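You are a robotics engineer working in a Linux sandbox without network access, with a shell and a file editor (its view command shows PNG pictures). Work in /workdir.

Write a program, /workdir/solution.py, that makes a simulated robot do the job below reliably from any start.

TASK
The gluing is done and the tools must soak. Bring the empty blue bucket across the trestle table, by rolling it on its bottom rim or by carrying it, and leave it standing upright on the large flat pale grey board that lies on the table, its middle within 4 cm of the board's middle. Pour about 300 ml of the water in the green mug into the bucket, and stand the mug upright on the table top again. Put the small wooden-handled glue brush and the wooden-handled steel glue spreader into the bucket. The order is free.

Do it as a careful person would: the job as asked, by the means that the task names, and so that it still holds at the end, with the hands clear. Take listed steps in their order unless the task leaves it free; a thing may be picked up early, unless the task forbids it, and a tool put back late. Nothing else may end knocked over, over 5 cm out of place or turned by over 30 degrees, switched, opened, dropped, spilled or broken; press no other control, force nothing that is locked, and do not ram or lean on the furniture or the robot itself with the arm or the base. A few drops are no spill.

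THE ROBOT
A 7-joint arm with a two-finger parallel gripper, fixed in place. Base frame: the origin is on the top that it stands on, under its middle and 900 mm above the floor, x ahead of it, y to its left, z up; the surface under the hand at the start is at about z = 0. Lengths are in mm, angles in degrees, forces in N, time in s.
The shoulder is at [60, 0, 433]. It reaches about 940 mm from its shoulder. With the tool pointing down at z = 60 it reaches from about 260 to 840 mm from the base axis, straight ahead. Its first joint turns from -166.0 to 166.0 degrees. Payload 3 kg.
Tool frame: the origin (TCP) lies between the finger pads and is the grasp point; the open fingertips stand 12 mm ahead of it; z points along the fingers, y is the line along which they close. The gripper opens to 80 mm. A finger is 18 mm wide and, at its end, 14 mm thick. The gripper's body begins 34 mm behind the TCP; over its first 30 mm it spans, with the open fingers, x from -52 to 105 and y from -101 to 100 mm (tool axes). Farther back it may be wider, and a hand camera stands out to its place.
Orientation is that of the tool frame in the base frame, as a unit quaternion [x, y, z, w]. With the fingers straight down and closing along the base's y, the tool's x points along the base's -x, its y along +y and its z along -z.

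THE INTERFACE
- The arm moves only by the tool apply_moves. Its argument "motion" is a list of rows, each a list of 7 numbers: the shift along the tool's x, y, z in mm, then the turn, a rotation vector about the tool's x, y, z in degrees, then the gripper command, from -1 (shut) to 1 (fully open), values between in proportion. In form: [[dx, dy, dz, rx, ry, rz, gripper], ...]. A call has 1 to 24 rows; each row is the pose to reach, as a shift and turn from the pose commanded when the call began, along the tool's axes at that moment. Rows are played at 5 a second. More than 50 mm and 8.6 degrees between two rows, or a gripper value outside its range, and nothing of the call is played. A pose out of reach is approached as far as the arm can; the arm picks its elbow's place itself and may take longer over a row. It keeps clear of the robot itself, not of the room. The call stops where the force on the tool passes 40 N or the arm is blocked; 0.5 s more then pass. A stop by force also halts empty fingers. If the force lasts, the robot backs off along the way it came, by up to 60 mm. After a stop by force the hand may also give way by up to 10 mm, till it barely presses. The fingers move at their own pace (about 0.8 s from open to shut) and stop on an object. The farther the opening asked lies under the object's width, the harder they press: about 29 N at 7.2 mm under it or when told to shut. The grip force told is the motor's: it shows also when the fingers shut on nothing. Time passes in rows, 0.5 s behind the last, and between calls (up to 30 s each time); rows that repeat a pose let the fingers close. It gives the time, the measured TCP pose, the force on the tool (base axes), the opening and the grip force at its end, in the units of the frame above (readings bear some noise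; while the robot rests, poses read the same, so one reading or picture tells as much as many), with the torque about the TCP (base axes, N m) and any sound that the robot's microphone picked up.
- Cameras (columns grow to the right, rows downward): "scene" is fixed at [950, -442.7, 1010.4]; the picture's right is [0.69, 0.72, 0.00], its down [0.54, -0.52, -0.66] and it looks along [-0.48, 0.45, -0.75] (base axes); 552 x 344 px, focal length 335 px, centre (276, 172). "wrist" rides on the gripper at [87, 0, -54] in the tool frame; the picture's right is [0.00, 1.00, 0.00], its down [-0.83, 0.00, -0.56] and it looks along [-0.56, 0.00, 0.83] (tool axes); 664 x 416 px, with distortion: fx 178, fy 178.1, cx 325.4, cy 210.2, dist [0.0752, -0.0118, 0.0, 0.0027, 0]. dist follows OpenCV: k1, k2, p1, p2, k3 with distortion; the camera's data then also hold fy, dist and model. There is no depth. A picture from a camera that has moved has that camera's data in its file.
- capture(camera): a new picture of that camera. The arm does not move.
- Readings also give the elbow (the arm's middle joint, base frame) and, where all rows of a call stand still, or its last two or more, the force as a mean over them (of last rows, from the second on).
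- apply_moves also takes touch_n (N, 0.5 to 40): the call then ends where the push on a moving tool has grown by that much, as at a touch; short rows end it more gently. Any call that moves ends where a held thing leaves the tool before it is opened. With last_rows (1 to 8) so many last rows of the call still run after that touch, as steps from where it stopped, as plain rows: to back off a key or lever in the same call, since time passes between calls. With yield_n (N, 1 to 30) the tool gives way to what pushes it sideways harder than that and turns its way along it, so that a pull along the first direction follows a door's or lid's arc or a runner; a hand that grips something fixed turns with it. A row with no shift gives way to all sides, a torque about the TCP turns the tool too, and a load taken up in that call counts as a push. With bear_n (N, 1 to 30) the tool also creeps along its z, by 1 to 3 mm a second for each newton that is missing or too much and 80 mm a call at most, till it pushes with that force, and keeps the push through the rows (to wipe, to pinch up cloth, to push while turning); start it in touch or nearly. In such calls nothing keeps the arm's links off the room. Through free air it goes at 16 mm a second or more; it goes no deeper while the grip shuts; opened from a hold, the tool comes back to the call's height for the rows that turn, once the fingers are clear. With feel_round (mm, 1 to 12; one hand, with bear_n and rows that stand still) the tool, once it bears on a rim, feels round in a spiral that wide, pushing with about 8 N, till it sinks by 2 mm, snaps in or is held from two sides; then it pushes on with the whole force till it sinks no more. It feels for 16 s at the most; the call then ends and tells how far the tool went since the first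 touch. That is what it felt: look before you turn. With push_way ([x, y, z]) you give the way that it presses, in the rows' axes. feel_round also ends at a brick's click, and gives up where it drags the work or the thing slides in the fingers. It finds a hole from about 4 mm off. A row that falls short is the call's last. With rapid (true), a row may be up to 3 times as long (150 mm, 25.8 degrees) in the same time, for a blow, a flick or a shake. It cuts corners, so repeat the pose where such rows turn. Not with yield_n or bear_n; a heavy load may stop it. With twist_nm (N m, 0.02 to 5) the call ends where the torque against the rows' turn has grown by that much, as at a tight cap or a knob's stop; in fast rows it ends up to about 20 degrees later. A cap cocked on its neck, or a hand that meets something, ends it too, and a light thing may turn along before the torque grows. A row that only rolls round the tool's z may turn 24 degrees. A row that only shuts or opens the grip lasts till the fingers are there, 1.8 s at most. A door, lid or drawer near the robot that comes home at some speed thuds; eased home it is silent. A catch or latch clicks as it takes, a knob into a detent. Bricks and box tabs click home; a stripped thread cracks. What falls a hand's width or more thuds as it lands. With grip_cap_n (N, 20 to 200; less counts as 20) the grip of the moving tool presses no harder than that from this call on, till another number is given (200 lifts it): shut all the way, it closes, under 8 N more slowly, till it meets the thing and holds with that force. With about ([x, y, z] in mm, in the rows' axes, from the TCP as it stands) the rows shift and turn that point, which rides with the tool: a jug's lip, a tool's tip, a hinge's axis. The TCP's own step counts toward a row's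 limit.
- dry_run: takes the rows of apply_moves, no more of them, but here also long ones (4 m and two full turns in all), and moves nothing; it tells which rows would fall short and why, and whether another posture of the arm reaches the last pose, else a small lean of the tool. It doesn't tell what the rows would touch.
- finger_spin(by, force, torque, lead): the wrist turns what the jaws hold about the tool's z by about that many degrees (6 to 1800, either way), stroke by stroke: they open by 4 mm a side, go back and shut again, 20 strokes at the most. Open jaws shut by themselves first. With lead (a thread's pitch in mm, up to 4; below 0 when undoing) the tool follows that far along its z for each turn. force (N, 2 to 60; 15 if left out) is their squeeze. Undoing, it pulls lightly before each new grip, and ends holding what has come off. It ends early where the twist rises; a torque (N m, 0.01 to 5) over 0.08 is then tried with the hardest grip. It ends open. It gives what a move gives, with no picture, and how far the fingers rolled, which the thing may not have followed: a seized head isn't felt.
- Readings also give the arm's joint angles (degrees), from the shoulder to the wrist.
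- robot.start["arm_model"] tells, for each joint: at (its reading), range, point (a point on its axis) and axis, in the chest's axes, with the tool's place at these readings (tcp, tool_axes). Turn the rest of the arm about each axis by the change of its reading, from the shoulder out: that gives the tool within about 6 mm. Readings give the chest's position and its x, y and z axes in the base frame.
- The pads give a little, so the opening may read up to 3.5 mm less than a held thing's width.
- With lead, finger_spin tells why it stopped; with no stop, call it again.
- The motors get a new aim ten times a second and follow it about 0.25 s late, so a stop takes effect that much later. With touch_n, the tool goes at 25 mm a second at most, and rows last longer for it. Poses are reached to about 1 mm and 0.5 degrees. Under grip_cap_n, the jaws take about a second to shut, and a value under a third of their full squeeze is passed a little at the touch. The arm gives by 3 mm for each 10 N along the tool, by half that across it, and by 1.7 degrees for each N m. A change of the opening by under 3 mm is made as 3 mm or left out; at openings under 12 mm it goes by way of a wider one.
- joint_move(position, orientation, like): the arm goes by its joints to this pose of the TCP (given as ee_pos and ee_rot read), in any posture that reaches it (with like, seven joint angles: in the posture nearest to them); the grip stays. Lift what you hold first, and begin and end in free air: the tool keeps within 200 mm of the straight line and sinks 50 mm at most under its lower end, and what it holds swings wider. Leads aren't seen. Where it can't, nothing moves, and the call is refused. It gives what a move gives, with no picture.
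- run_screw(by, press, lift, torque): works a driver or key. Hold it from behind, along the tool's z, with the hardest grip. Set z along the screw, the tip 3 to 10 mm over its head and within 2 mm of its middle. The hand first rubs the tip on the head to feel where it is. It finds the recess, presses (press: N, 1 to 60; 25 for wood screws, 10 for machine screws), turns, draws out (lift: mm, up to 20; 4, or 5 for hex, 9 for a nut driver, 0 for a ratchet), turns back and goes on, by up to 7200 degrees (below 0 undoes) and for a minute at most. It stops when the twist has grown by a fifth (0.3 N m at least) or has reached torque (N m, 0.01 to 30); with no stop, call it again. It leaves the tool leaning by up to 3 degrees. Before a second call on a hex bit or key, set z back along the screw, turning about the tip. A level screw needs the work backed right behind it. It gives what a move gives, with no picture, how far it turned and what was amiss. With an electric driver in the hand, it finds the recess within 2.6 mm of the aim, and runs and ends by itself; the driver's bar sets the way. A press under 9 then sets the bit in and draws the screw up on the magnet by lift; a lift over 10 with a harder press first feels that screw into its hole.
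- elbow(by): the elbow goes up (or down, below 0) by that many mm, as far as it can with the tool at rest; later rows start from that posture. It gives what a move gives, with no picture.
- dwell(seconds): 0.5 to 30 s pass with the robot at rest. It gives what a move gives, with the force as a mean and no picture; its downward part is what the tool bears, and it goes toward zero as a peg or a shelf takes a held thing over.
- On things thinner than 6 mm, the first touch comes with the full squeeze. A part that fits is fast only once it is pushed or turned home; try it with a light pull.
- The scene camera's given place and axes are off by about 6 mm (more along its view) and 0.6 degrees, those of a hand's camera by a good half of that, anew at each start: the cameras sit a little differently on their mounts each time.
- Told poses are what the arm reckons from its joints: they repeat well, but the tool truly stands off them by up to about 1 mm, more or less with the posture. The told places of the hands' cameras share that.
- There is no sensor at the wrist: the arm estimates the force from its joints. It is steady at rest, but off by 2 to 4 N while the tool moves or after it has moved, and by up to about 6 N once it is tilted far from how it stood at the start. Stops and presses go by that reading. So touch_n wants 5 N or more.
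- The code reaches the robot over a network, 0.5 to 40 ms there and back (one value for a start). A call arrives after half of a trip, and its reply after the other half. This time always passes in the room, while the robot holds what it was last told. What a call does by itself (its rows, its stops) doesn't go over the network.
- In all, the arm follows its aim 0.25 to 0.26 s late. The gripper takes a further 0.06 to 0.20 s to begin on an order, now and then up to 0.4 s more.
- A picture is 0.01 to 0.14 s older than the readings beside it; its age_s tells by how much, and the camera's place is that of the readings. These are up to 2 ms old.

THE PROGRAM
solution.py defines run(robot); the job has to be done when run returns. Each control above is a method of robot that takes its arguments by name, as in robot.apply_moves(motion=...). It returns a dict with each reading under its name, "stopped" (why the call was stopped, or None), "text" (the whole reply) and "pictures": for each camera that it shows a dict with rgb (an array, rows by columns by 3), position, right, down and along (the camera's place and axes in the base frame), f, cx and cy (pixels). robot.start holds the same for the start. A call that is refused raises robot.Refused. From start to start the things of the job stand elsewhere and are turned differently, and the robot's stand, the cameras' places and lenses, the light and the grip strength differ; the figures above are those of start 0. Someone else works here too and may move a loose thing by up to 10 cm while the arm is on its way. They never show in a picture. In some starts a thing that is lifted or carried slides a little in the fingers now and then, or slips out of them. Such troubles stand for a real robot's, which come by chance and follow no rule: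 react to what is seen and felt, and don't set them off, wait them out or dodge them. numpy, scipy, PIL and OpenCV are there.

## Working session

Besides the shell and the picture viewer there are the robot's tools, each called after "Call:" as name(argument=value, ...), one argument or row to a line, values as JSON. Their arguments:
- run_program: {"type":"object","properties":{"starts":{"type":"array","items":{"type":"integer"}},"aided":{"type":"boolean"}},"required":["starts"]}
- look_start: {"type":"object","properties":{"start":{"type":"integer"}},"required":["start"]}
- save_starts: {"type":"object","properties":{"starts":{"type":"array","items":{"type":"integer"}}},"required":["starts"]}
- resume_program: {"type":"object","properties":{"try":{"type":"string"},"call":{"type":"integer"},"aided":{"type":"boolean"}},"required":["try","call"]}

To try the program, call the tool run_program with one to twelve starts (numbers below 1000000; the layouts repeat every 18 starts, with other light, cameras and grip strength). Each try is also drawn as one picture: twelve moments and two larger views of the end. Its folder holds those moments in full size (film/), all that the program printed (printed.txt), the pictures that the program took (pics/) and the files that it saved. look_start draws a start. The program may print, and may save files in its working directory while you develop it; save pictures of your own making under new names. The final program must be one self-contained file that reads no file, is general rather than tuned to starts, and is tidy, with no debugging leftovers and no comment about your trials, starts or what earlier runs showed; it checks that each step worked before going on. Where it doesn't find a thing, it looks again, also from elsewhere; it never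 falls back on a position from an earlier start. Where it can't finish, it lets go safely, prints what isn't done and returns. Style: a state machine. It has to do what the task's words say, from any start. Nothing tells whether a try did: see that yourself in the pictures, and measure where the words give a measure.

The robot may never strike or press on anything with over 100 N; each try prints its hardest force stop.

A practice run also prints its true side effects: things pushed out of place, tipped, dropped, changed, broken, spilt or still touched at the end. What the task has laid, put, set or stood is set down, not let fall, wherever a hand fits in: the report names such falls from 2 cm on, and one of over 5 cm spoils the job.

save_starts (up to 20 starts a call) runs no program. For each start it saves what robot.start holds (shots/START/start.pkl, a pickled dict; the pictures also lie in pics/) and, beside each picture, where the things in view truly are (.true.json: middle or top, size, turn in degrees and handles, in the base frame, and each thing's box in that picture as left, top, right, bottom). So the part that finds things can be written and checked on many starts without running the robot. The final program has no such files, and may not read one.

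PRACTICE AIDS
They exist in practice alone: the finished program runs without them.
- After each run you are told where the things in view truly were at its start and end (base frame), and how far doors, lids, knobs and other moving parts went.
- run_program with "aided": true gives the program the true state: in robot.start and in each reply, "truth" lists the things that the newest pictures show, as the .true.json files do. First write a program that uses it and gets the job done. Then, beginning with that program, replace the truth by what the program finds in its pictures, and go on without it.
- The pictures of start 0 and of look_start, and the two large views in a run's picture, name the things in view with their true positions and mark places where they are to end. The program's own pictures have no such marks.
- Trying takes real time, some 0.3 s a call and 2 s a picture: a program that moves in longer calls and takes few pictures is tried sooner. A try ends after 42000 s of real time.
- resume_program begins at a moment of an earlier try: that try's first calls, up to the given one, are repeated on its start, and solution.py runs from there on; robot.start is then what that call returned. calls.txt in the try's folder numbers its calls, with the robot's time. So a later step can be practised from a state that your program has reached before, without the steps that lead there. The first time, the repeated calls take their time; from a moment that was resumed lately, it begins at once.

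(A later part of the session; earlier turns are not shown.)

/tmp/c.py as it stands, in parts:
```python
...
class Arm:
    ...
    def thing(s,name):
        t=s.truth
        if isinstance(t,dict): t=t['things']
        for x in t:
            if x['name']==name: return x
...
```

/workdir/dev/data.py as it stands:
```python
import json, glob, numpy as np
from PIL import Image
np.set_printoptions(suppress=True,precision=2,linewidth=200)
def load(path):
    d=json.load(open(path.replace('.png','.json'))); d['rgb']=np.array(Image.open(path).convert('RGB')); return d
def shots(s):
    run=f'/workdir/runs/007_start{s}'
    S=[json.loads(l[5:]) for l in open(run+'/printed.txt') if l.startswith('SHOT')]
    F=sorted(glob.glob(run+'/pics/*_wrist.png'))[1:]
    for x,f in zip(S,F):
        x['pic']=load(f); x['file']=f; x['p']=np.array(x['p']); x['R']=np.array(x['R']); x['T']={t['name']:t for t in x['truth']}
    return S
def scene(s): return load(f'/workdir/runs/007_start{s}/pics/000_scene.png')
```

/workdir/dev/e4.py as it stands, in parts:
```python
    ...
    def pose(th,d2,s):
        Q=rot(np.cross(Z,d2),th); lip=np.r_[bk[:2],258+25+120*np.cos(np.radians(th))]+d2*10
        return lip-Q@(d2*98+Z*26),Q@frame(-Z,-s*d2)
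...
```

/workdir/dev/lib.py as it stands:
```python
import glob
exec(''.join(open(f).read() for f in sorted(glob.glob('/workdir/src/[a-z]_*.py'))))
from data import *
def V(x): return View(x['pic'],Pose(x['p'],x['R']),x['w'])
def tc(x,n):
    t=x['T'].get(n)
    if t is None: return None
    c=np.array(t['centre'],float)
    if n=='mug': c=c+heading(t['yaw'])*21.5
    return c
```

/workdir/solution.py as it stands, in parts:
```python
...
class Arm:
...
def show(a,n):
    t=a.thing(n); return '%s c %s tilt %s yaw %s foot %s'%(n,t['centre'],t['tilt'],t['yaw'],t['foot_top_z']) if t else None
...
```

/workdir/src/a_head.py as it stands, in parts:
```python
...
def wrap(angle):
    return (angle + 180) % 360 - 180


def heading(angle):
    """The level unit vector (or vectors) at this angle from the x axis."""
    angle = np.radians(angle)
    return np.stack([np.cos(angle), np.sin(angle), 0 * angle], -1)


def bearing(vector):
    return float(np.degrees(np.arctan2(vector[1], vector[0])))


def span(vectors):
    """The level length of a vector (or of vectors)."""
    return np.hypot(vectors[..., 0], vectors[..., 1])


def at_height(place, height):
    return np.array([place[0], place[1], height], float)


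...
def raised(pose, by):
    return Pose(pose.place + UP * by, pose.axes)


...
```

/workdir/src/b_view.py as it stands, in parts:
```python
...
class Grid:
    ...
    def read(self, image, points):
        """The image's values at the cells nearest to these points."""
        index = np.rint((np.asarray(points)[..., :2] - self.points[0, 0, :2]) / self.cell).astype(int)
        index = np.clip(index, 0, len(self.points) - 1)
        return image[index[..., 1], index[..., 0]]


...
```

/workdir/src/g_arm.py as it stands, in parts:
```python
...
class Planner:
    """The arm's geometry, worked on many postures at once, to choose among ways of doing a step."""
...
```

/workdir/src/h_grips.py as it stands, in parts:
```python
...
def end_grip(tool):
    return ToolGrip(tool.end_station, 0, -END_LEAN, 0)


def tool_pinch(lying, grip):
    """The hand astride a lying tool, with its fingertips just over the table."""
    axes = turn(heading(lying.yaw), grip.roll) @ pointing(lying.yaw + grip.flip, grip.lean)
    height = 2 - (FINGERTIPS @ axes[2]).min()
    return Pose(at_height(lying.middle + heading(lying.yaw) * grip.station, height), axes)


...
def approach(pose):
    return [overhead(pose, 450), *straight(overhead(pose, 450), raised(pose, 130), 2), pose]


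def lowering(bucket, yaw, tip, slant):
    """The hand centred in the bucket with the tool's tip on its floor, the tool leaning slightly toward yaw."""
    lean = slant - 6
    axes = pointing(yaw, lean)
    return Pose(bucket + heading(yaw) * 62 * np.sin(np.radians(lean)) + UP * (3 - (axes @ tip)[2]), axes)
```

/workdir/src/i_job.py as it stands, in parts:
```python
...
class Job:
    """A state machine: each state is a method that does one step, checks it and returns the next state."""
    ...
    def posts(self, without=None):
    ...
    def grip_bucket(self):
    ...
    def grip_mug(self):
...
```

```bash
cd /workdir; cat > dev/tail.py <<'EOF'


# ======================= development tail (not part of the final program)
import json as _json, time as _time, traceback as _tb, pickle as _pk
np.set_printoptions(suppress=True, precision=1, linewidth=220)
_LOG = open("log.txt", "w")
_S = dict(t=0.0, truth={}, n=0, pic=0, poured=False)
def _log(*a):
    print(f"[{_S['t']:6.1f} c{_S['n']}]", *a, file=_LOG, flush=True)
def _f(x):
    if isinstance(x, (float, np.floating)): return f"{x:.2f}"
    if isinstance(x, np.ndarray): return str(x) if x.size < 10 else f"<{x.shape}>"
    if isinstance(x, Tool) or isinstance(x, Round): return x.name
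    if isinstance(x, dict): return "{" + ", ".join(f"{_f(k)}: {_f(v)}" for k, v in x.items()) + "}"
    if isinstance(x, (tuple, list)): return "(" + ", ".join(_f(v) for v in x) + ")"
    if isinstance(x, View): return "view"
    return str(x)
class _Proxy:
    def __init__(self, r):
        self._r = r; self.start = r.start; self.Refused = r.Refused
        self._note(r.start)
    def _note(self, rep):
        _S['t'] = rep.get('time_s', _S['t'])
        for t in rep.get('truth') or []:
            _S['truth'][t['name']] = t
    def __getattr__(self, name):
        def call(**k):
            _S['n'] += 1
            try:
                rep = getattr(self._r, name)(**k)
            except self.Refused as e:
                _log("  REFUSED", name, e); raise
            self._note(rep)
            if name == 'capture':
                _S['pic'] += 1
                tr = {t['name']: (np.array(t['centre']), t.get('yaw')) for t in rep.get('truth') or [] if 'centre' in t}
                _log("  capture", k, "pic", _S['pic'], _f({n: v for n, v in tr.items()}) if VERBOSE else "")
                _S['last'] = rep.get('truth')
            else:
                _S['rep'] = rep
                _log("  ", name, len(k.get('motion', [])), {a: b for a, b in k.items() if a == 'touch_n'}, "->", np.array(rep['ee_pos']),
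                     "w", rep['gripper_width'], "F", np.array(rep['contact_force']), "q", np.round(rep['joint angles']).astype(int), rep.get('stopped') or "", rep.get('sound') or "")
            return rep
        return call
def _watch(name, show=lambda a: ""):
    fn = globals()[name]
    def wrapped(*a, **k):
        t0 = _time.process_time(); r = fn(*a, **k)
        _log(f"  {name}", show(a), "=>", _f(r), f"({_time.process_time() - t0:.1f}s)")
        return r
    globals()[name] = wrapped
_SHOTS = []
_look = Arm.look
def _look2(self):
    v = _look(self)
    _SHOTS.append(dict(pic=_S['pic'], place=self.pose.place.tolist(), axes=self.pose.axes.tolist(), width=self.width, state=_S.get('state'),
                       mount=None if self.mount is None else self.mount.tolist(), truth=_S.get('last'), t=_S['t']))
    _json.dump(_SHOTS, open("shots.json", "w"))
    return v
Arm.look = _look2
for _n in ("find_round", "stands_at", "hang_in_hand"): _watch(_n, lambda a: a[1].name)
for _n in ("find_board", "find_tools", "fit_mount", "handle_bearing", "water_in_mug"): _watch(_n)
_watch("tool_in_hand", lambda a: a[1].name)
_rank = Planner.rank
def _rank2(self, options, posts):
    t0 = _time.process_time(); r = _rank(self, options, posts)
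    _log("  rank", len(options), "->", len(r), (_f(r[0].detail) + " q " + str(np.round(r[0].posture))) if r else "", f"({_time.process_time() - t0:.1f}s)")
    return r
Planner.rank = _rank2
def _state(name):
    fn = getattr(Job, name)
    def wrapped(self):
        _S['state'] = name
        _log("STATE", name)
        try:
            return fn(self)
        except Setback as e:
            _log("SETBACK", name, e); raise
        except Exception:
            _log("ERROR", _tb.format_exc()); raise
    wrapped.__name__ = name
    setattr(Job, name, wrapped)
if NO_POUR:
    _pour, _pouring, _wim = Job.pour, pouring, water_in_mug
    def _pour2(self):
        global pouring
        pouring = lambda b, w, s, t: _pouring(b, w, s, min(t, 8))
        self.held = self.held._replace(plan=self.held.plan._replace(detail=self.held.plan.detail[:2] + (8,)))
        keep = self.water; self.water = 735
        try:
            r = _pour(self); _S['poured'] = True
            return r
        finally:
            pouring = _pouring; self.water = keep
    Job.pour = _pour2
    def water_in_mug(*a):
        r = _wim(*a)
        return r if r is None or not _S['poured'] else r - 300
for _n in STATES.split(): _state(_n)
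def run(robot):
    job = Job(_Proxy(robot))
    job.run()
    _log("END", _f(job.bucket), _f(job.board), "water", job.first_water, job.water, dict(job.visits))
EOF
cat > build.sh <<'EOF'
#!/bin/bash
# build.sh final | pour | nopour
cd /workdir
cat src/[a-z]_*.py > solution.py
if [ "$1" != final ]; then
  echo "NO_POUR = $([ "$1" = nopour ] && echo True || echo False); VERBOSE = True" >> solution.py
  echo "STATES = '$(python3 - <<'P'
import re
s=open('/workdir/src/i_job.py').read()
names=set(re.findall(r'(?:return|else|=) self\.(\w+)(?=\s|$)',s))
defs=set(re.findall(r'def (\w+)\(self\):',s))
print(' '.join(sorted(names&defs)))
P
)'" >> solution.py
  cat dev/tail.py >> solution.py
fi
python3 -m py_compile solution.py && grep '^STATES' solution.py; awk 'length>120 && FILENAME ~ /src/ {print FILENAME": "FNR}' src/*.py
EOF
chmod +x build.sh; ./build.sh nopour; python3 - <<'EOF'
import json,pickle
print(open('/workdir/shots/17/pics/'+sorted(__import__('os').listdir('/workdir/shots/17/pics'))[2]).read()[:2500])
s=pickle.load(open('/workdir/shots/17/start.pkl','rb')); print(s.keys())
EOF
```

```text
STATES = 'carry_bucket ferry_tool finish give_up grip_bucket grip_mug grip_tool inspect_bucket inspect_mug pour recover return_mug soak_tool survey'
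src/c_round.py: 119
src/i_job.py: 356
src/i_job.py: 416
{"time_s": 0.0, "things": [{"name": "washing bucket", "centre": [395.0, -180.0, 125.0], "size": [240.0, 240.0, 250.0], "yaw": 149.0, "tilt": 0, "foot_top_z": [0.0, 250.0], "box": [179, 119, 244, 197]}, {"name": "board offcut", "centre": [180.0, 319.0, 4.0], "size": [250.0, 360.0, 8.0], "yaw": -34.0, "tilt": 0, "foot_top_z": [0.0, 8.0], "box": [289, 125, 381, 198]}, {"name": "mug", "centre": [487.0, 123.0, 60.0], "size": [143.0, 100.0, 120.0], "yaw": 21.0, "tilt": 0, "foot_top_z": [0.0, 120.0], "box": [270, 181, 295, 220]}, {"name": "trestle table", "top": [430.0, -13.0, 0.0], "size": [740.0, 1200.0], "yaw": -127.0}, {"name": "glue brush", "centre": [924.0, 25.0, 8.0], "size": [200.0, 30.0, 15.0], "yaw": -18.0, "tilt": 0, "foot_top_z": [0.0, 15.0], "box": [210, 282, 247, 338]}, {"name": "glue spreader", "centre": [679.0, 104.0, 9.0], "size": [210.0, 70.0, 18.0], "yaw": -140.0, "tilt": 0, "foot_top_z": [0.0, 18.0], "box": [253, 224, 287, 276]}]}
dict_keys(['stopped', 'text', 'time_s', 'ee_pos', 'ee_rot', 'contact_force', 'ft_torque', 'gripper_width', 'gripper_force', 'joint angles', 'elbow', 'chest position', 'chest axes', 'pictures', 'arm_model'])
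```

```bash
cd /workdir; cat > dev/t11.py <<'EOF'
from lib import *
import pickle, sys, time
class FakeRobot:
    class Refused(Exception): pass
for s in map(int,sys.argv[1:]):
    st=pickle.load(open(f'/workdir/shots/{s}/start.pkl','rb'))
    T={t['name']:t for t in json.load(open(glob.glob(f'/workdir/shots/{s}/pics/*scene.true.json')[0]))['things']}
    r=FakeRobot(); r.start=st
    j=Job(r); t0=time.time()
    c=lambda n: at_height(T[n]['centre'],0)
    j.bucket=c('washing bucket'); j.board=Board(at_height(c('board offcut'),8),T['board offcut']['yaw'])
    j.mug=c('mug')+heading(T['mug']['yaw'])*21.5; j.mug_handle=None
    out=[]
    def pw(thing,foot,plan): out.append((thing.name,plan.detail,np.round(plan.posture)))
    j.pinch_wall=pw
    try: j.grip_bucket()
    except Setback as e: out.append(str(e))
    j.bucket=j.board.middle; j.mug_handle=T['mug']['yaw']+180; j.first_water=400
    try: j.grip_mug()
    except Setback as e: out.append(str(e))
    print(s, 'bucket r',round(span(c('washing bucket'))),'board r',round(span(j.bucket)),'mug r',round(span(j.mug)),f'{time.time()-t0:.1f}s')
    for o in out: print('   ',o)
    for tool in (BRUSH,SPREADER):
        if tool.name not in T: print('   no',tool.name); continue
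        ly=Lying(c(tool.name),T[tool.name]['yaw'])
        pl=j.planner.rank([Option(approach(tool_pinch(ly,end_grip(tool))))],j.posts())
        options=[]
        for rank, flip, lean, roll in product(range(len(tool.stations)), (0, 180), range(-40, 20, 8), (0, -7, 7)):
            grip = ToolGrip(tool.stations[rank], flip, lean, roll)
            pose = tool_pinch(ly, grip)
            if pose.place[2] + (HAND_CORNERS @ pose.axes[2]).min() > 9:
                options.append(Option(approach(pose), - 4 * rank - 0.1 * abs(lean) - abs(roll), grip))
        pp=j.planner.rank(options,j.posts())
        print('   ',tool.name,'r',round(span(ly.middle)),'rel yaw',round(wrap(ly.yaw-bearing(ly.middle))),'end grip',bool(pl),'ferry',len(pp),pp[0].detail if pp else None)
    for yaw_ok in [sum(bool(j.planner.rank([Option([Pose(at_height(l.place,518),l.axes),raised(l,150),l])],j.posts(without=BUCKET))) for l in [lowering(j.bucket,y,np.array([150,0,110.]),54) for y in range(0,360,10)])]:
        print('    lowering yaws ok',yaw_ok)
EOF
cd dev; python3 t11.py 0 1 2 3 4 5 6 7 8 > /tmp/a.txt 2>&1 & cd /workdir/dev; python3 t11.py 9 10 11 12 13 14 15 16 17 > /tmp/b.txt 2>&1; wait; cat /tmp/a.txt /tmp/b.txt
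```

```text
0 bucket r 468 board r 500 mug r 405 0.3s
    ('bucket', 41.68126963739054, array([ -8., -10.,  -0., 135.,  -0.,  55.,  40.]))
    ('mug', (579.6252292317939, 90, 74.09649830925382), array([ 16., -28.,   1., 148.,   1.,  60., -59.]))
    glue brush r 877 rel yaw -52 end grip False ferry 27 ToolGrip(station=5, flip=180, lean=-32, roll=7)
    glue spreader r 696 rel yaw -56 end grip False ferry 188 ToolGrip(station=35, flip=0, lean=0, roll=0)
    lowering yaws ok 19
1 bucket r 458 board r 421 mug r 477 0.3s
    ('bucket', 36.11936024705125, array([   4.,   -7.,    0.,  132.,    0.,   55., -122.]))
    ('mug', (543.9972785325381, 90, 74.09649830925382), array([ 29., -15.,   3., 136.,   1.,  58., -44.]))
    glue brush r 811 rel yaw 89 end grip False ferry 147 ToolGrip(station=5, flip=0, lean=0, roll=0)
    glue spreader r 636 rel yaw 107 end grip False ferry 45 ToolGrip(station=18, flip=180, lean=-40, roll=0)
    lowering yaws ok 18
2 bucket r 396 board r 488 mug r 583 0.3s
    ('bucket', -4.815610828400704, array([-22., -14.,  -1., 139.,  -0.,  55.,  72.]))
    ('mug', (538.8595307417374, 90, 74.09649830925382), array([ 24.,  -0.,   2., 120.,   0.,  60., -18.]))
    glue brush r 864 rel yaw 140 end grip True ferry 82 ToolGrip(station=52, flip=180, lean=16, roll=0)
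    glue spreader r 659 rel yaw 36 end grip False ferry 38 ToolGrip(station=80, flip=0, lean=-24, roll=0)
    lowering yaws ok 19
3 bucket r 514 board r 426 mug r 521 0.3s
    ('bucket', 2.0526082371692382, array([ -48.,    1.,   -4.,  122.,    0.,   57., -145.]))
    ('mug', (320.2640999693617, -90, 74.09649830925382), array([-19., -21.,  -2., 143.,  -1.,  59., -65.]))
    glue brush r 796 rel yaw -64 end grip False ferry 151 ToolGrip(station=5, flip=180, lean=-8, roll=0)
    glue spreader r 679 rel yaw -60 end grip True ferry 154 ToolGrip(station=35, flip=180, lean=0, roll=0)
    lowering yaws ok 17
4 bucket r 505 board r 504 mug r 349 0.3s
    ('bucket', 25.550969873540545, array([  -7.,    1.,   -1.,  123.,    0.,   57., -124.]))
    ('mug', (306.1935915547989, -90, 74.09649830925382), array([ 14., -41.,   3., 157.,   2.,  64.,  46.]))
    glue brush r 843 rel yaw -33 end grip False ferry 81 ToolGrip(station=5, flip=180, lean=-24, roll=0)
    glue spreader r 619 rel yaw -150 end grip False ferry 100 ToolGrip(station=35, flip=180, lean=0, roll=0)
    lowering yaws ok 19
5 bucket r 557 board r 490 mug r 477 0.3s
    ('bucket', 264.49239916881885, array([-27.,  -0.,  -3., 123.,  -0.,  57., -24.]))
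    ('mug', (237.80516280612883, 90, 74.09649830925382), array([ 17., -13.,   1., 135.,   0.,  58., -72.]))
    glue brush r 821 rel yaw -77 end grip False ferry 125 ToolGrip(station=5, flip=180, lean=-8, roll=0)
    glue spreader r 658 rel yaw 99 end grip True ferry 185 ToolGrip(station=35, flip=180, lean=0, roll=0)
    lowering yaws ok 18
6 bucket r 533 board r 470 mug r 380 0.3s
    ('bucket', 37.04125744551867, array([ -14.,    1.,   -1.,  122.,    0.,   57., -142.]))
    ('mug', (559.7181858418631, 90, 74.09649830925382), array([  0., -35.,   0., 153.,   0.,  62., -44.]))
    glue brush r 812 rel yaw 145 end grip True ferry 156 ToolGrip(station=5, flip=180, lean=8, roll=0)
    glue spreader r 603 rel yaw -14 end grip True ferry 178 ToolGrip(station=35, flip=0, lean=0, roll=0)
    lowering yaws ok 19
7 bucket r 536 board r 393 mug r 414 0.3s
    ('bucket', 41.734064785706494, array([  -9.,    1.,   -1.,  122.,    0.,   57., -141.]))
    ('mug', (355.9269393051204, -90, 74.09649830925382), array([ 13., -26.,   3., 147.,   1.,  59.,  60.]))
    glue brush r 796 rel yaw 150 end grip True ferry 171 ToolGrip(station=5, flip=180, lean=0, roll=0)
    glue spreader r 651 rel yaw -54 end grip True ferry 192 ToolGrip(station=35, flip=0, lean=0, roll=0)
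    lowering yaws ok 18
8 bucket r 448 board r 535 mug r 333 0.3s
    ('bucket', 12.68447469560374, array([ -4.,  -6.,   0., 131.,   0.,  56.,  74.]))
    ('mug', (313.66568184359494, -90, 74.09649830925382), array([ 32., -43.,   5., 158.,   4.,  64.,  49.]))
    glue brush r 886 rel yaw 140 end grip True ferry 52 ToolGrip(station=52, flip=0, lean=-24, roll=0)
    glue spreader r 632 rel yaw -85 end grip True ferry 185 ToolGrip(station=35, flip=0, lean=0, roll=0)
    lowering yaws ok 19
9 bucket r 515 board r 480 mug r 432 0.3s
    ('bucket', 65.5054000740731, array([ -3.,  -8.,   0., 133.,   0.,  55.,  22.]))
    ('mug', (311.09579321052763, -90, 74.09649830925382), array([ 28., -23.,   4., 144.,   2.,  59.,  46.]))
    glue brush r 772 rel yaw -60 end grip False ferry 205 ToolGrip(station=5, flip=0, lean=0, roll=0)
    glue spreader r 593 rel yaw -63 end grip True ferry 153 ToolGrip(station=35, flip=0, lean=-40, roll=0)
    lowering yaws ok 19
10 bucket r 365 board r 390 mug r 508 0.3s
    ('bucket', -10.108099409568094, array([-10., -20.,  -1., 144.,  -1.,  55., -91.]))
    ('mug', (357.179125844302, -90, 74.09649830925382), array([ 26., -16.,   3., 138.,   1.,  58.,  -2.]))
    glue brush r 873 rel yaw -34 end grip False ferry 48 ToolGrip(station=5, flip=180, lean=-32, roll=0)
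    glue spreader r 696 rel yaw -56 end grip False ferry 148 ToolGrip(station=35, flip=0, lean=0, roll=0)
    lowering yaws ok 18
11 bucket r 424 board r 404 mug r 449 0.3s
    ('bucket', 13.072322148959497, array([-20., -12.,  -1., 137.,  -0.,  55.,  56.]))
    ('mug', (361.1060934518518, -90, 74.09649830925382), array([ 26., -23.,   3., 144.,   2.,  59.,  28.]))
    glue brush r 872 rel yaw 132 end grip True ferry 60 ToolGrip(station=52, flip=0, lean=-24, roll=0)
    glue spreader r 646 rel yaw -53 end grip True ferry 173 ToolGrip(station=35, flip=0, lean=0, roll=0)
    lowering yaws ok 18
12 bucket r 427 board r 430 mug r 320 0.3s
    ('bucket', 15.056094736575421, array([-18., -12.,  -1., 137.,  -0.,  55.,  56.]))
    ('mug', (294.0351344645033, -90, 74.09649830925382), array([ 20., -45.,   4., 160.,   3.,  65.,  66.]))
    glue brush r 811 rel yaw -56 end grip False ferry 141 ToolGrip(station=5, flip=180, lean=-8, roll=0)
    glue spreader r 597 rel yaw -100 end grip True ferry 173 ToolGrip(station=35, flip=180, lean=0, roll=0)
    lowering yaws ok 19
13 bucket r 428 board r 582 mug r 345 0.3s
    ('bucket', -49.35517856201692, array([-50.,  -5.,  -5., 129.,  -0.,  56., -95.]))
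    ('mug', (561.0562375860145, 90, 74.09649830925382), array([-14., -39.,  -2., 156.,  -1.,  63., -74.]))
    glue brush r 858 rel yaw 130 end grip True ferry 60 ToolGrip(station=52, flip=0, lean=-24, roll=0)
    glue spreader r 586 rel yaw -150 end grip False ferry 93 ToolGrip(station=35, flip=180, lean=0, roll=0)
    lowering yaws ok 20
14 bucket r 397 board r 387 mug r 489 0.3s
    ('bucket', -12.44905327359131, array([-30., -14.,  -2., 139.,  -0.,  55.,  71.]))
    ('mug', (368.5807753509274, -90, 74.09649830925382), array([ 27., -25.,   2., 146.,   1.,  59., -46.]))
    glue brush r 765 rel yaw -55 end grip False ferry 203 ToolGrip(station=5, flip=0, lean=0, roll=0)
    glue spreader r 651 rel yaw -54 end grip True ferry 185 ToolGrip(station=35, flip=0, lean=0, roll=0)
    lowering yaws ok 19
15 bucket r 433 board r 377 mug r 502 0.3s
    ('bucket', 6.676737830953996, array([-26., -10.,  -2., 135.,  -0.,  55.,  55.]))
    ('mug', (378.65595520036607, -90, 74.09649830925382), array([ 32., -18.,   3., 140.,   1.,  59., -10.]))
    glue brush r 849 rel yaw -80 end grip False ferry 33 ToolGrip(station=5, flip=0, lean=8, roll=7)
    glue spreader r 650 rel yaw -73 end grip True ferry 150 ToolGrip(station=35, flip=180, lean=16, roll=0)
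    lowering yaws ok 18
16 bucket r 433 board r 469 mug r 429 0.3s
    ('bucket', -72.23514669930253, array([-72.,  -0.,  -7., 124.,  -0.,  57., -96.]))
    ('mug', (485.45484982912217, 90, 74.09649830925382), array([-41., -23.,  -4., 144.,  -2.,  59., -44.]))
    glue brush r 852 rel yaw -73 end grip False ferry 14 ToolGrip(station=-18, flip=180, lean=-24, roll=7)
    glue spreader r 684 rel yaw -91 end grip True ferry 191 ToolGrip(station=35, flip=180, lean=0, roll=0)
    lowering yaws ok 18
17 bucket r 434 board r 366 mug r 524 0.3s
    ('bucket', -24.498574191433754, array([-25.,  -7.,  -3., 131.,  -0.,  56., -93.]))
    ('mug', (346.11140603482534, -90, 74.09649830925382), array([ 20., -15.,   2., 136.,   1.,  58.,  -8.]))
    glue brush r 924 rel yaw -20 end grip False ferry 11 ToolGrip(station=-48, flip=180, lean=-32, roll=0)
    glue spreader r 687 rel yaw -149 end grip False ferry 51 ToolGrip(station=35, flip=180, lean=-32, roll=0)
    lowering yaws ok 15
```

Call:
run_program(
  starts=[0,1,2,17],
  aided=true,
)

```text
start 0: the program ran to its end; ended at 633 s after 449 calls; force stops 1, the hardest at 40 N; side effects: none; picture: runs/008_start0/film.png
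truly, at the start (base frame, mm): washing bucket middle [444.0, -147.0, 125.0], turned 153.0 degrees; board offcut middle [150.0, 477.0, 4.0], turned -69.0 degrees; mug middle [370.0, 109.0, 60.0], turned 46.0 degrees; trestle table top [359.0, 58.0, 0.0], turned -127.0 degrees; glue brush middle [870.0, 110.0, 8.0], turned -45.0 degrees; glue spreader middle [649.0, 252.0, 9.0], turned -35.0 degrees
truly, at the end (base frame, mm): washing bucket middle [490.0, 295.0, 128.0], turned 178.0 degrees; board offcut middle [150.0, 477.0, 4.0], turned -69.0 degrees; mug middle [374.0, 106.0, 60.0], turned 45.0 degrees; trestle table top [359.0, 58.0, 0.0], turned -127.0 degrees; glue brush middle [870.0, 110.0, 8.0], turned -45.0 degrees; glue spreader middle [649.0, 253.0, 9.0], turned -34.0 degrees
truly, parts that move: washing bucket handle turns from -132 (shut) to 132 (open) degrees: 131.6 at the start, 131.6 to 131.6 on the way, 131.6 at the end
Setback in carry_bucket: stopped in row 23: the force on the tool passed its limit at 40 N (the readings are from after the stop); the commanded pose is now the measured one
Setback in survey: the mug is nowhere to be seen
Setback in survey: the mug is nowhere to be seen
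Setback in survey: the mug is nowhere to be seen
Setback in survey: the mug is nowhere to be seen
Setback in survey: the mug is nowhere to be seen
Setback in pour: the mug has slid in the fingers
Setback in survey: the mug is nowhere to be seen
Setback in survey: the mug is nowhere to be seen
Setback in survey: the mug is nowhere to be seen
Not done: about 0 ml were poured instead of 300; the glue brush isn't in the bucket; the glue spreader isn't in the bucket

start 1: the program ran to its end; ended at 841 s after 430 calls; force stops 0; side effects: none; picture: runs/008_start1/film.png
truly, at the start (base frame, mm): washing bucket middle [457.0, -31.0, 125.0], turned 136.0 degrees; board offcut middle [64.0, 416.0, 4.0], turned -48.0 degrees; mug middle [405.0, 233.0, 60.0], turned 95.0 degrees; trestle table top [324.0, 93.0, 0.0], turned -127.0 degrees; glue brush middle [803.0, 115.0, 8.0], turned 97.0 degrees; glue spreader middle [566.0, 291.0, 9.0], turned 134.0 degrees
truly, at the end (base frame, mm): washing bucket middle [51.0, 436.0, 133.0], turned -114.0 degrees; board offcut middle [64.0, 416.0, 4.0], turned -48.0 degrees; mug middle [315.0, 141.0, 60.0], turned 152.0 degrees; trestle table top [324.0, 93.0, 0.0], turned -127.0 degrees; glue brush middle [498.0, 64.0, 8.0], turned -81.0 degrees; glue spreader middle [566.0, 291.0, 9.0], turned 134.0 degrees; glue jar lid middle [708.0, -253.0, 197.0], turned -145.0 degrees; cup hinge middle [669.0, 52.0, 7.0], turned -27.0 degrees; glue jar middle [708.0, -253.0, 103.0], turned -145.0 degrees
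truly, parts that move: washing bucket handle turns from -132 (shut) to 132 (open) degrees: 131.6 at the start, 131.6 to 131.6 on the way, 131.6 at the end
Setback in grip_bucket: something is in the hand's way
Setback in carry_bucket: the bucket has slid in the fingers
Setback in pour: the mug has slid in the fingers
Setback in pour: the mug has slid in the fingers
Setback in pour: the mug has slid in the fingers
Setback in pour: the mug has slid in the fingers
Setback in pour: the mug has slid in the fingers
Setback in inspect_mug: the mug no longer stands where it was
Setback in soak_tool: the bucket no longer stands where it was
Setback in soak_tool: the bucket no longer stands where it was
Not done: the glue brush isn't in the bucket; the glue spreader isn't in the bucket

start 2: the program ran to its end; ended at 723 s after 453 calls; force stops 0; side effects: none; picture: runs/008_start2/film.png
truly, at the start (base frame, mm): washing bucket middle [359.0, -166.0, 125.0], turned -90.0 degrees; board offcut middle [148.0, 465.0, 4.0], turned -35.0 degrees; mug middle [493.0, 269.0, 60.0], turned 25.0 degrees; glue brush middle [862.0, 55.0, 8.0], turned 144.0 degrees; glue spreader middle [629.0, 196.0, 9.0], turned 53.0 degrees
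truly, at the end (base frame, mm): washing bucket middle [147.0, 468.0, 133.0], turned 7.0 degrees; board offcut middle [148.0, 465.0, 4.0], turned -35.0 degrees; mug middle [516.0, 260.0, 60.0], turned 15.0 degrees; trestle table top [359.0, 58.0, 0.0], turned -127.0 degrees; glue brush middle [862.0, 55.0, 8.0], turned 144.0 degrees; glue spreader middle [629.0, 196.0, 9.0], turned 53.0 degrees; teak lipping middle [369.0, 338.0, 6.0], turned -123.0 degrees
truly, parts that move: washing bucket handle turns from -132 (shut) to 132 (open) degrees: 131.6 at the start, 131.6 to 131.6 on the way, 131.6 at the end
Setback in pour: the mug isn't in the hand
Setback in pour: the mug isn't in the hand
Setback in pour: the mug has slid in the fingers
Setback in pour: the mug has slid in the fingers
Setback in pour: the mug has slid in the fingers
Setback in pour: the mug has slid in the fingers
Setback in pour: the mug has slid in the fingers
Setback in pour: the mug has slid in the fingers
Setback in pour: the mug has slid in the fingers
Setback in pour: the mug has slid in the fingers
Not done: about 0 ml were poured instead of 300; the glue brush isn't in the bucket; the glue spreader isn't in the bucket

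start 17: the program ran to its end; ended at 794 s after 451 calls; force stops 0; side effects: none; picture: runs/008_start17/film.png
truly, at the start (base frame, mm): washing bucket middle [395.0, -180.0, 125.0], turned 149.0 degrees; board offcut middle [180.0, 319.0, 4.0], turned -34.0 degrees; mug middle [487.0, 123.0, 60.0], turned 21.0 degrees; trestle table top [430.0, -13.0, 0.0], turned -127.0 degrees; glue brush middle [924.0, 25.0, 8.0], turned -18.0 degrees; glue spreader middle [679.0, 104.0, 9.0], turned -140.0 degrees
truly, at the end (base frame, mm): washing bucket middle [178.0, 319.0, 133.0], turned -131.0 degrees; board offcut middle [180.0, 319.0, 4.0], turned -34.0 degrees; mug middle [389.0, 25.0, 60.0], turned -1.0 degrees; trestle table top [430.0, -13.0, 0.0], turned -127.0 degrees; glue brush middle [571.0, -88.0, 8.0], turned -138.0 degrees; glue spreader middle [679.0, 104.0, 9.0], turned -140.0 degrees; glue jar lid middle [814.0, -359.0, 197.0], turned -145.0 degrees
truly, parts that move: washing bucket handle turns from -132 (shut) to 132 (open) degrees: 131.6 at the start, 131.6 to 131.6 on the way, 131.6 at the end
Setback in pour: the mug has slid in the fingers
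Setback in pour: the mug has slid in the fingers
Setback in pour: the mug has slid in the fingers
Setback in pour: the mug has slid in the fingers
Setback in pour: the mug has slid in the fingers
Setback in pour: the mug has slid in the fingers
Setback in grip_tool: the glue brush no longer lies where it was
Setback in soak_tool: the bucket no longer stands where it was
Setback in soak_tool: the bucket no longer stands where it was
Setback in soak_tool: the bucket no longer stands where it was
Not done: the glue brush isn't in the bucket; the glue spreader isn't in the bucket
```

```bash
cd /workdir; ls runs/008_start0; for s in 0 1 2 17; do echo == $s; grep -E "hang_in_hand|SETBACK|fit_mount|tool_in_hand" runs/008_start$s/log.txt | cut -c1-170; done; sed -n 1,75p runs/008_start0/log.txt | cut -c1-260
```

```text
calls.txt
film
film.png
log.txt
pics
printed.txt
shots.json
solution.py
== 0
[  39.3 c26]   fit_mount  => [-1.8  0.6  2.3  0.2  0.   0.1] (0.0s)
[  58.6 c35]   hang_in_hand bucket => (0.95, 16.08, 5.04, -2.40) (0.1s)
[  77.0 c39] SETBACK carry_bucket stopped in row 23: the force on the tool passed its limit at 40 N (the readings are from after the stop); the commanded pose is now the 
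[ 162.5 c84]   hang_in_hand bucket => (0.94, -3.60, 9.60, -2.40) (0.1s)
[ 236.8 c126]   hang_in_hand bucket => (0.90, 5.28, 6.96, -14.40) (0.1s)
[ 291.6 c165] SETBACK survey the mug is nowhere to be seen
[ 327.9 c197] SETBACK survey the mug is nowhere to be seen
[ 363.8 c229] SETBACK survey the mug is nowhere to be seen
[ 399.9 c261] SETBACK survey the mug is nowhere to be seen
[ 437.6 c293] SETBACK survey the mug is nowhere to be seen
[ 510.1 c347]   hang_in_hand mug => (0.65, 24.72, 18.72, -16.80) (0.1s)
[ 510.1 c347] SETBACK pour the mug has slid in the fingers
[ 557.8 c384] SETBACK survey the mug is nowhere to be seen
[ 592.6 c416] SETBACK survey the mug is nowhere to be seen
[ 631.1 c448] SETBACK survey the mug is nowhere to be seen
== 1
[  23.2 c14]   fit_mount  => [-0.7 -1.   0.8  0.4 -0.2 -0.1] (0.0s)
[  32.4 c21] SETBACK grip_bucket something is in the hand's way
[  76.2 c46]   hang_in_hand bucket => (0.92, 22.32, 5.52, 0.00) (0.1s)
[  76.2 c46] SETBACK carry_bucket the bucket has slid in the fingers
[ 129.0 c75]   hang_in_hand bucket => (0.90, -12.72, -6.48, -10.08) (0.1s)
[ 198.6 c111]   hang_in_hand mug => (0.86, -3.36, -1.44, 6.96) (0.1s)
[ 208.8 c114]   hang_in_hand mug => (0.92, -6.00, 18.72, 15.36) (0.1s)
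[ 208.8 c114] SETBACK pour the mug has slid in the fingers
[ 275.6 c147]   hang_in_hand mug => (0.85, -6.72, 1.92, 10.32) (0.1s)
[ 285.8 c150]   hang_in_hand mug => (0.90, -9.36, 16.32, 18.72) (0.1s)
[ 285.8 c150] SETBACK pour the mug has slid in the fingers
[ 351.7 c183]   hang_in_hand mug => (0.79, -6.72, -0.96, 9.36) (0.1s)
[ 362.0 c186]   hang_in_hand mug => (0.84, -7.44, 18.72, 17.76) (0.1s)
[ 362.0 c186] SETBACK pour the mug has slid in the fingers
[ 439.1 c231]   hang_in_hand mug => (0.79, -5.76, 0.00, 8.40) (0.1s)
[ 449.3 c234]   hang_in_hand mug => (0.85, -7.44, 18.72, 18.72) (0.1s)
[ 449.3 c234] SETBACK pour the mug has slid in the fingers
[ 515.2 c267]   hang_in_hand mug => (0.78, -5.76, -0.96, 9.36) (0.1s)
[ 525.5 c270]   hang_in_hand mug => (0.83, -7.44, 18.72, 18.72) (0.1s)
[ 525.5 c270] SETBACK pour the mug has slid in the fingers
[ 601.1 c315]   hang_in_hand mug => (0.91, -10.32, 0.00, 6.96) (0.1s)
[ 611.5 c318]   hang_in_hand mug => (0.93, -0.48, 11.04, 7.44) (0.1s)
[ 646.6 c333] SETBACK inspect_mug the mug no longer stands where it was
[ 755.5 c391] SETBACK soak_tool the bucket no longer stands where it was
[ 819.3 c422] SETBACK soak_tool the bucket no longer stands where it was
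== 2
[  38.7 c26]   fit_mount  => [ 1.2  2.7 -4.1  0.1 -0.1 -0.1] (0.0s)
[  59.1 c35]   hang_in_hand bucket => (0.95, 12.72, 0.96, -2.64) (0.1s)
[ 144.4 c84]   hang_in_hand mug => (0.59, 24.72, 18.72, -18.72) (0.1s)
[ 144.4 c84] SETBACK pour the mug isn't in the hand
[ 210.1 c127]   hang_in_hand mug => (0.58, 24.72, 18.72, -18.72) (0.1s)
[ 210.1 c127] SETBACK pour the mug isn't in the hand
[ 276.2 c170]   hang_in_hand mug => (0.69, 24.72, 18.72, -17.76) (0.1s)
[ 276.2 c170] SETBACK pour the mug has slid in the fingers
[ 329.9 c201]   hang_in_hand mug => (0.68, 24.72, 18.72, -17.76) (0.1s)
[ 329.9 c201] SETBACK pour the mug has slid in the fingers
[ 394.8 c244]   hang_in_hand mug => (0.66, 24.72, 18.72, -18.72) (0.1s)
[ 394.8 c244] SETBACK pour the mug has slid in the fingers
[ 449.9 c275]   hang_in_hand mug => (0.77, 10.32, 18.72, 0.00) (0.1s)
[ 449.9 c275] SETBACK pour the mug has slid in the fingers
[ 516.4 c318]   hang_in_hand mug => (0.80, 9.36, 18.72, 0.00) (0.1s)
[ 516.4 c318] SETBACK pour the mug has slid in the fingers
[ 580.7 c361]   hang_in_hand mug => (0.61, 24.72, 18.72, -18.72) (0.1s)
[ 580.7 c361] SETBACK pour the mug has slid in the fingers
[ 645.3 c404]   hang_in_hand mug => (0.80, 8.40, 18.72, 0.00) (0.1s)
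[ 645.3 c404] SETBACK pour the mug has slid in the fingers
[ 710.0 c447]   hang_in_hand mug => (0.61, 24.72, 18.72, -18.72) (0.1s)
[ 710.0 c447] SETBACK pour the mug has slid in the fingers
== 17
[  23.9 c14]   fit_mount  => [ 2.2  2.3 -1.9  0.2 -0.  -0. ] (0.0s)
[  40.2 c23]   hang_in_hand bucket => (0.95, -0.72, -6.00, 8.40) (0.1s)
[ 106.8 c59]   hang_in_hand mug => (0.75, 23.76, 18.72, 9.36) (0.1s)
[ 106.8 c59] SETBACK pour the mug has slid in the fingers
[ 158.9 c90]   hang_in_hand mug => (0.76, 21.84, 18.72, 7.44) (0.1s)
[ 158.9 c90] SETBACK pour the mug has slid in the fingers
[ 211.4 c121]   hang_in_hand mug => (0.76, 22.80, 18.72, 8.40) (0.1s)
[ 211.4 c121] SETBACK pour the mug has slid in the fingers
[ 262.9 c152]   hang_in_hand mug => (0.78, 15.12, 18.72, 3.12) (0.1s)
[ 262.9 c152] SETBACK pour the mug has slid in the fingers
[ 330.8 c195]   hang_in_hand mug => (0.79, 15.60, 18.72, 3.60) (0.1s)
[ 330.8 c195] SETBACK pour the mug has slid in the fingers
[ 397.1 c238]   hang_in_hand mug => (0.80, 7.92, 18.72, -1.44) (0.1s)
[ 397.1 c238] SETBACK pour the mug has slid in the fingers
[ 465.9 c281]   hang_in_hand mug => (0.91, -0.96, -2.40, -4.56) (0.1s)
[ 475.1 c284]   hang_in_hand mug => (0.96, 3.60, 5.04, -2.40) (0.1s)
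[ 580.4 c332] SETBACK grip_tool the glue brush no longer lies where it was
[ 622.4 c357] SETBACK soak_tool the bucket no longer stands where it was
[ 697.9 c400] SETBACK soak_tool the bucket no longer stands where it was
[ 774.3 c443] SETBACK soak_tool the bucket no longer stands where it was
[   0.0 c0] STATE survey
[   1.1 c1]    apply_moves 3 {} -> [ 336.1 -270.7  556.2] w 80.1 F [ 0.   0.  -0.1] q [-26 -32 -14 131  -8  81 -37]  
[   1.1 c1]   rank 1 -> 1 None q [-45.   5.  -4.  93.  -1.  99.  -4.] (0.0s)
[   2.9 c2]    joint_move 0 {} -> [ 400.9 -401.3  543.1] w 80.1 F [ 0.   0.5 -0.6] q [-40   5  -9  93   0  99  -5]  
[   2.9 c3]   capture {'camera': 'wrist'} pic 1 {washing bucket: ([ 444. -147.  125.], 153.00), board offcut: ([150. 477.   4.], -69.00), mug: ([370. 109.  60.], 46.00), glue brush: ([870. 110.   8.], -45.00), glue spreader: ([649. 252.   9.], -35.00)}
[   2.9 c3]   rank 1 -> 1 None q [10.  2.  1. 97.  0. 98.  1.] (0.0s)
[   6.1 c4]    joint_move 0 {} -> [559.1  97.3 542.8] w 80.1 F [ 0.2 -0.9 -1. ] q [-7  2 18 97  0 98  1]  
[   6.1 c5]   capture {'camera': 'wrist'} pic 2 {washing bucket: ([ 444. -147.  125.], 153.00), board offcut: ([150. 477.   4.], -69.00), mug: ([370. 109.  60.], 46.00), glue brush: ([870. 110.   8.], -45.00), glue spreader: ([649. 252.   9.], -35.00)}
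[   6.1 c5]   rank 1 -> 1 None q [ 65.   9.   5.  88.   1. 100.   6.] (0.0s)
[   8.9 c6]    joint_move 0 {} -> [239.7 513.8 542.8] w 80.1 F [ 0.8 -0.3 -0.4] q [ 62   9   9  89   0 100   6]  
[   8.9 c7]   capture {'camera': 'wrist'} pic 3 {washing bucket: ([ 444. -147.  125.], 153.00), board offcut: ([150. 477.   4.], -69.00), mug: ([370. 109.  60.], 46.00), glue brush: ([870. 110.   8.], -45.00), glue spreader: ([649. 252.   9.], -35.00)}
[   8.9 c7]   find_round bucket => [ 443.1 -143.1    0. ] (0.2s)
[   8.9 c7]   find_round mug => None (0.2s)
[   8.9 c7]   rank 1 -> 1 None q [ 97.  38.   5.  59.  -1. 100.   6.] (0.0s)
[  11.3 c8]    joint_move 0 {} -> [-58.6 663.9 442.5] w 80.1 F [ 0.5 -0.3  0.3] q [ 96  38   5  59  -1 100   6]  
[  11.3 c9]   capture {'camera': 'wrist'} pic 4 {washing bucket: ([ 444. -147.  125.], 153.00), board offcut: ([150. 477.   4.], -69.00), mug: ([370. 109.  60.], 46.00), glue brush: ([870. 110.   8.], -45.00), glue spreader: ([649. 252.   9.], -35.00)}
[  11.3 c9]   rank 1 -> 1 None q [63. 29.  4. 74. -0. 94.  5.] (0.0s)
[  13.9 c10]    joint_move 0 {} -> [322.7 583.8 442.8] w 80.1 F [ 0.1 -0.8 -0.9] q [62 29  4 74 -1 95  5]  
[  13.9 c11]   capture {'camera': 'wrist'} pic 5 {washing bucket: ([ 444. -147.  125.], 153.00), board offcut: ([150. 477.   4.], -69.00), mug: ([370. 109.  60.], 46.00), glue brush: ([870. 110.   8.], -45.00), glue spreader: ([649. 252.   9.], -35.00)}
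[  13.9 c11]   rank 1 -> 1 None q [28. 23.  2. 83.  0. 91.  3.] (0.0s)
[  15.7 c12]    joint_move 0 {} -> [594.3 302.4 443.1] w 80.1 F [-0.5  2.3 -0.1] q [28 23  2 83  0 91  3]  
[  15.7 c13]   capture {'camera': 'wrist'} pic 6 {washing bucket: ([ 444. -147.  125.], 153.00), board offcut: ([150. 477.   4.], -69.00), mug: ([370. 109.  60.], 46.00), glue brush: ([870. 110.   8.], -45.00), glue spreader: ([649. 252.   9.], -35.00)}
[  15.7 c13]   rank 1 -> 1 None q [-7. 22. -1. 85.  0. 90. -1.] (0.0s)
[  18.2 c14]    joint_move 0 {} -> [662.5 -80.4 443.5] w 80.1 F [ 0.6 -0.1 -0.3] q [-6 21 -1 85  0 90 -1]  
[  18.2 c15]   capture {'camera': 'wrist'} pic 7 {washing bucket: ([ 444. -147.  125.], 153.00), board offcut: ([150. 477.   4.], -69.00), mug: ([370. 109.  60.], 46.00), glue brush: ([870. 110.   8.], -45.00), glue spreader: ([649. 252.   9.], -35.00), glue j
[  18.2 c15]   rank 1 -> 1 None q [-42.  25.  -3.  80.   0.  92.  -4.] (0.0s)
[  20.7 c16]    joint_move 0 {} -> [ 504.  -436.9  442.9] w 80.1 F [0.2 0.6 0.3] q [-40  24  -5  81   1  92  -4]  
[  20.7 c17]   capture {'camera': 'wrist'} pic 8 {washing bucket: ([ 444. -147.  125.], 153.00), board offcut: ([150. 477.   4.], -69.00), mug: ([370. 109.  60.], 46.00), glue brush: ([870. 110.   8.], -45.00), glue spreader: ([649. 252.   9.], -35.00), glue j
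[  20.7 c17]   rank 1 -> 1 None q [-76.  32.  -5.  69.   1.  96.  -6.] (0.0s)
[  23.2 c18]    joint_move 0 {} -> [ 174.3 -644.3  442.6] w 80.1 F [-0.3  1.7 -1.3] q [-75  32  -6  69   2  96  -6]  
[  23.2 c19]   capture {'camera': 'wrist'} pic 9 {washing bucket: ([ 444. -147.  125.], 153.00), board offcut: ([150. 477.   4.], -69.00), mug: ([370. 109.  60.], 46.00), glue brush: ([870. 110.   8.], -45.00), glue spreader: ([649. 252.   9.], -35.00)}
[  23.2 c19]   find_round mug => [381. 122.   0.] (0.3s)
[  23.2 c19]   find_tools  => {glue spreader: ([646.8 257.2   0. ], 325.80), glue brush: ([869.8 115.9   0. ], 315.28)} (3.5s)
[  23.2 c20]   capture {'camera': 'scene'} pic 10 {washing bucket: ([ 444. -147.  125.], 153.00), board offcut: ([150. 477.   4.], -69.00), mug: ([370. 109.  60.], 46.00), glue brush: ([870. 110.   8.], -45.00), glue spreader: ([649. 252.   9.], -35.00)}
[  23.2 c20]   find_round jar => [ 745. -285.    0.] (0.2s)
[  23.2 c20]   find_board  => ([148.2 484.2   8. ], 110) (1.6s)
[  23.2 c20] STATE inspect_bucket
[  23.2 c20]   rank 1 -> 1 None q [-20. -23.  -0. 145.  -0.  59.  58.] (0.0s)
[  32.5 c21]    joint_move 0 {} -> [ 443.  -143.3  419.9] w 80.1 F [ 0.5 -1.   0.2] q [-20 -24   0 145   0  59  58]  
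[  32.5 c22]   capture {'camera': 'wrist'} pic 11 {washing bucket: ([ 444. -147.  125.], 153.00), board offcut: ([150. 477.   4.], -69.00), mug: ([370. 109.  60.], 46.00), glue brush: ([870. 110.   8.], -45.00), glue spreader: ([649. 252.   9.], -35.00), washi
[  32.5 c22]   rank 1 -> 1 None q [-19. -23.  -2. 145.  -1.  59. -47.] (0.0s)
[  35.7 c23]    joint_move 0 {} -> [ 443.3 -143.3  419.8] w 80.1 F [-0.1  1.3  0.1] q [-18 -23  -2 145  -1  59 -47]  
[  35.7 c24]   capture {'camera': 'wrist'} pic 12 {washing bucket: ([ 444. -147.  125.], 153.00), board offcut: ([150. 477.   4.], -69.00), mug: ([370. 109.  60.], 46.00), glue brush: ([870. 110.   8.], -45.00), glue spreader: ([649. 252.   9.], -35.00), washi
[  35.7 c24]   rank 1 -> 1 None q [ -17.  -23.   -3.  145.   -2.   59. -166.] (0.0s)
[  39.3 c25]    joint_move 0 {} -> [ 443.2 -143.   419.6] w 80.1 F [-0.4 -0.3 -0.2] q [ -16  -24   -4  145   -2   59 -166]  
[  39.3 c26]   capture {'camera': 'wrist'} pic 13 {washing bucket: ([ 444. -147.  125.], 153.00), board offcut: ([150. 477.   4.], -69.00), mug: ([370. 109.  60.], 46.00), glue brush: ([870. 110.   8.], -45.00), glue spreader: ([649. 252.   9.], -35.00), washi
[  39.3 c26]   find_round bucket => [ 444.6 -144.3    0. ] (0.1s)
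[  39.3 c26]   find_round bucket => [ 443.2 -143.9    0. ] (0.1s)
[  39.3 c26]   find_round bucket => [ 443.  -146.4    0. ] (0.1s)
[  39.3 c26]   fit_mount  => [-1.8  0.6  2.3  0.2  0.   0.1] (0.0s)
[  39.3 c26]   find_round bucket => [ 442.5 -145.     0. ] (0.1s)
[  39.3 c26]   find_round bucket => [ 443.8 -145.2    0. ] (0.1s)
[  39.3 c26]   find_round bucket => [ 444.5 -144.5    0. ] (0.1s)
[  39.3 c26] STATE grip_bucket
[  39.3 c26]   rank 36 -> 22 41.77 q [ -8. -10.  -0. 135.  -0.  55.  40.] (0.1s)
[  45.7 c27]    joint_move 0 {} -> [531.2 -69.3 400.2] w 80.1 F [-0.2 -1.2 -1.2] q [ -9 -10   0 135   0  55  40]  
[  47.2 c28]    apply_moves 3 {} -> [531.2 -69.3 400.1] w 50.0 F [-0.2 -1.2 -1.2] q [ -9 -10   0 135   0  55  40]  
[  48.3 c29]    apply_moves 3 {} -> [531.6 -67.9 322.4] w 50.0 F [ 0.5 -0.2 -0.5] q [ -8  -3   0 140   0  43  40]  
[  48.3 c30]   capture {'camera': 'wrist'} pic 14 {washing bucket: ([ 444. -147.  125.], 153.00), board offcut: ([150. 477.   4.], -69.00), mug: ([370. 109.  60.], 46.00), glue brush: ([870. 110.   8.], -45.00), glue spreader: ([649. 252.   9.], -35.00), washi
[  48.3 c30]   stands_at bucket => True (0.0s)
[  49.3 c31]    apply_moves 2 {} -> [530.7 -68.1 280.9] w 50.0 F [0.7 0.7 1.6] q [ -8   2   0 142   0  37  40]  
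[  51.8 c32]    apply_moves 10 {'touch_n': 8} -> [531.5 -67.9 232.8] w 50.0 F [0.7 0.5 1.9] q [ -8   8   0 142   0  29  40]  
[  53.9 c33]    apply_moves 5 {} -> [531.8 -67.9 233. ] w 10.4 F [ 2.2 -0.1  1.4] q [ -8   8   0 142   0  29  40]  
[  53.9 c33] STATE carry_bucket
[  58.6 c34]    apply_moves 21 {} -> [530.8 -69.  436.7] w 10.5 F [ 0.6 -0.3 -5.7] q [ -8 -13   0 132   0  60  40]  
[  58.6 c35]   capture {'camera': 'wrist'} pic 15 {washing bucket: ([ 447. -137.  319.], 150.00), board offcut: ([150. 477.   4.], -69.00), mug: ([370. 109.  60.], 46.00), glue brush: ([870. 110.   8.], -45.00), glue spreader: ([649. 252.   9.], -35.00), washi
[  58.6 c35]   hang_in_hand bucket => (0.95, 16.08, 5.04, -2.40) (0.1s)
[  64.1 c36]    apply_moves 24 {} -> [436.  340.7 440.7] w 10.5 F [ 0.   0.2 -5.6] q [ 16  -8  25 125   4  62  41]  
[  69.4 c37]    apply_moves 24 {} -> [ 68.5 570.2 444. ] w 10.5 F [ 0.5 -0.5 -5. ] q [ 41   5  49 113  -4  64  49]  
[  71.9 c38]    apply_moves 10 {} -> [ 68.  568.9 305.7] w 10.5 F [ 0.6  0.2 -5. ] q [ 46  18  45 121 -17  47  58]  
[  77.0 c39]    apply_moves 24 {'touch_n': 12} -> [ 67.6 571.7 244.9] w 3.1 F [ 1.3  0.3 -0.2] q [ 51  26  40 120 -25  44  64] stopped in row 23: the force on the tool passed its limit at 40 N (the readings are from after the stop); the commanded pose is now t
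[  77.0 c39] SETBACK carry_bucket stopped in row 23: the force on the tool passed its limit at 40 N (the readings are from after the stop); the commanded pose is now the measured one
[  77.0 c39] STATE recover
[  82.3 c40]    apply_moves 24 {} -> [203.7 527.5 432.5] w 3.1 F [-0.8  1.5 -5.3] q [ 34  -1  41 119   2  60  44]  
[  87.6 c41]    apply_moves 24 {} -> [460.8 304.8 437. ] w 3.1 F [-0.4  2.  -5.4] q [ 16  -8  21 127   4  61  41]  
```

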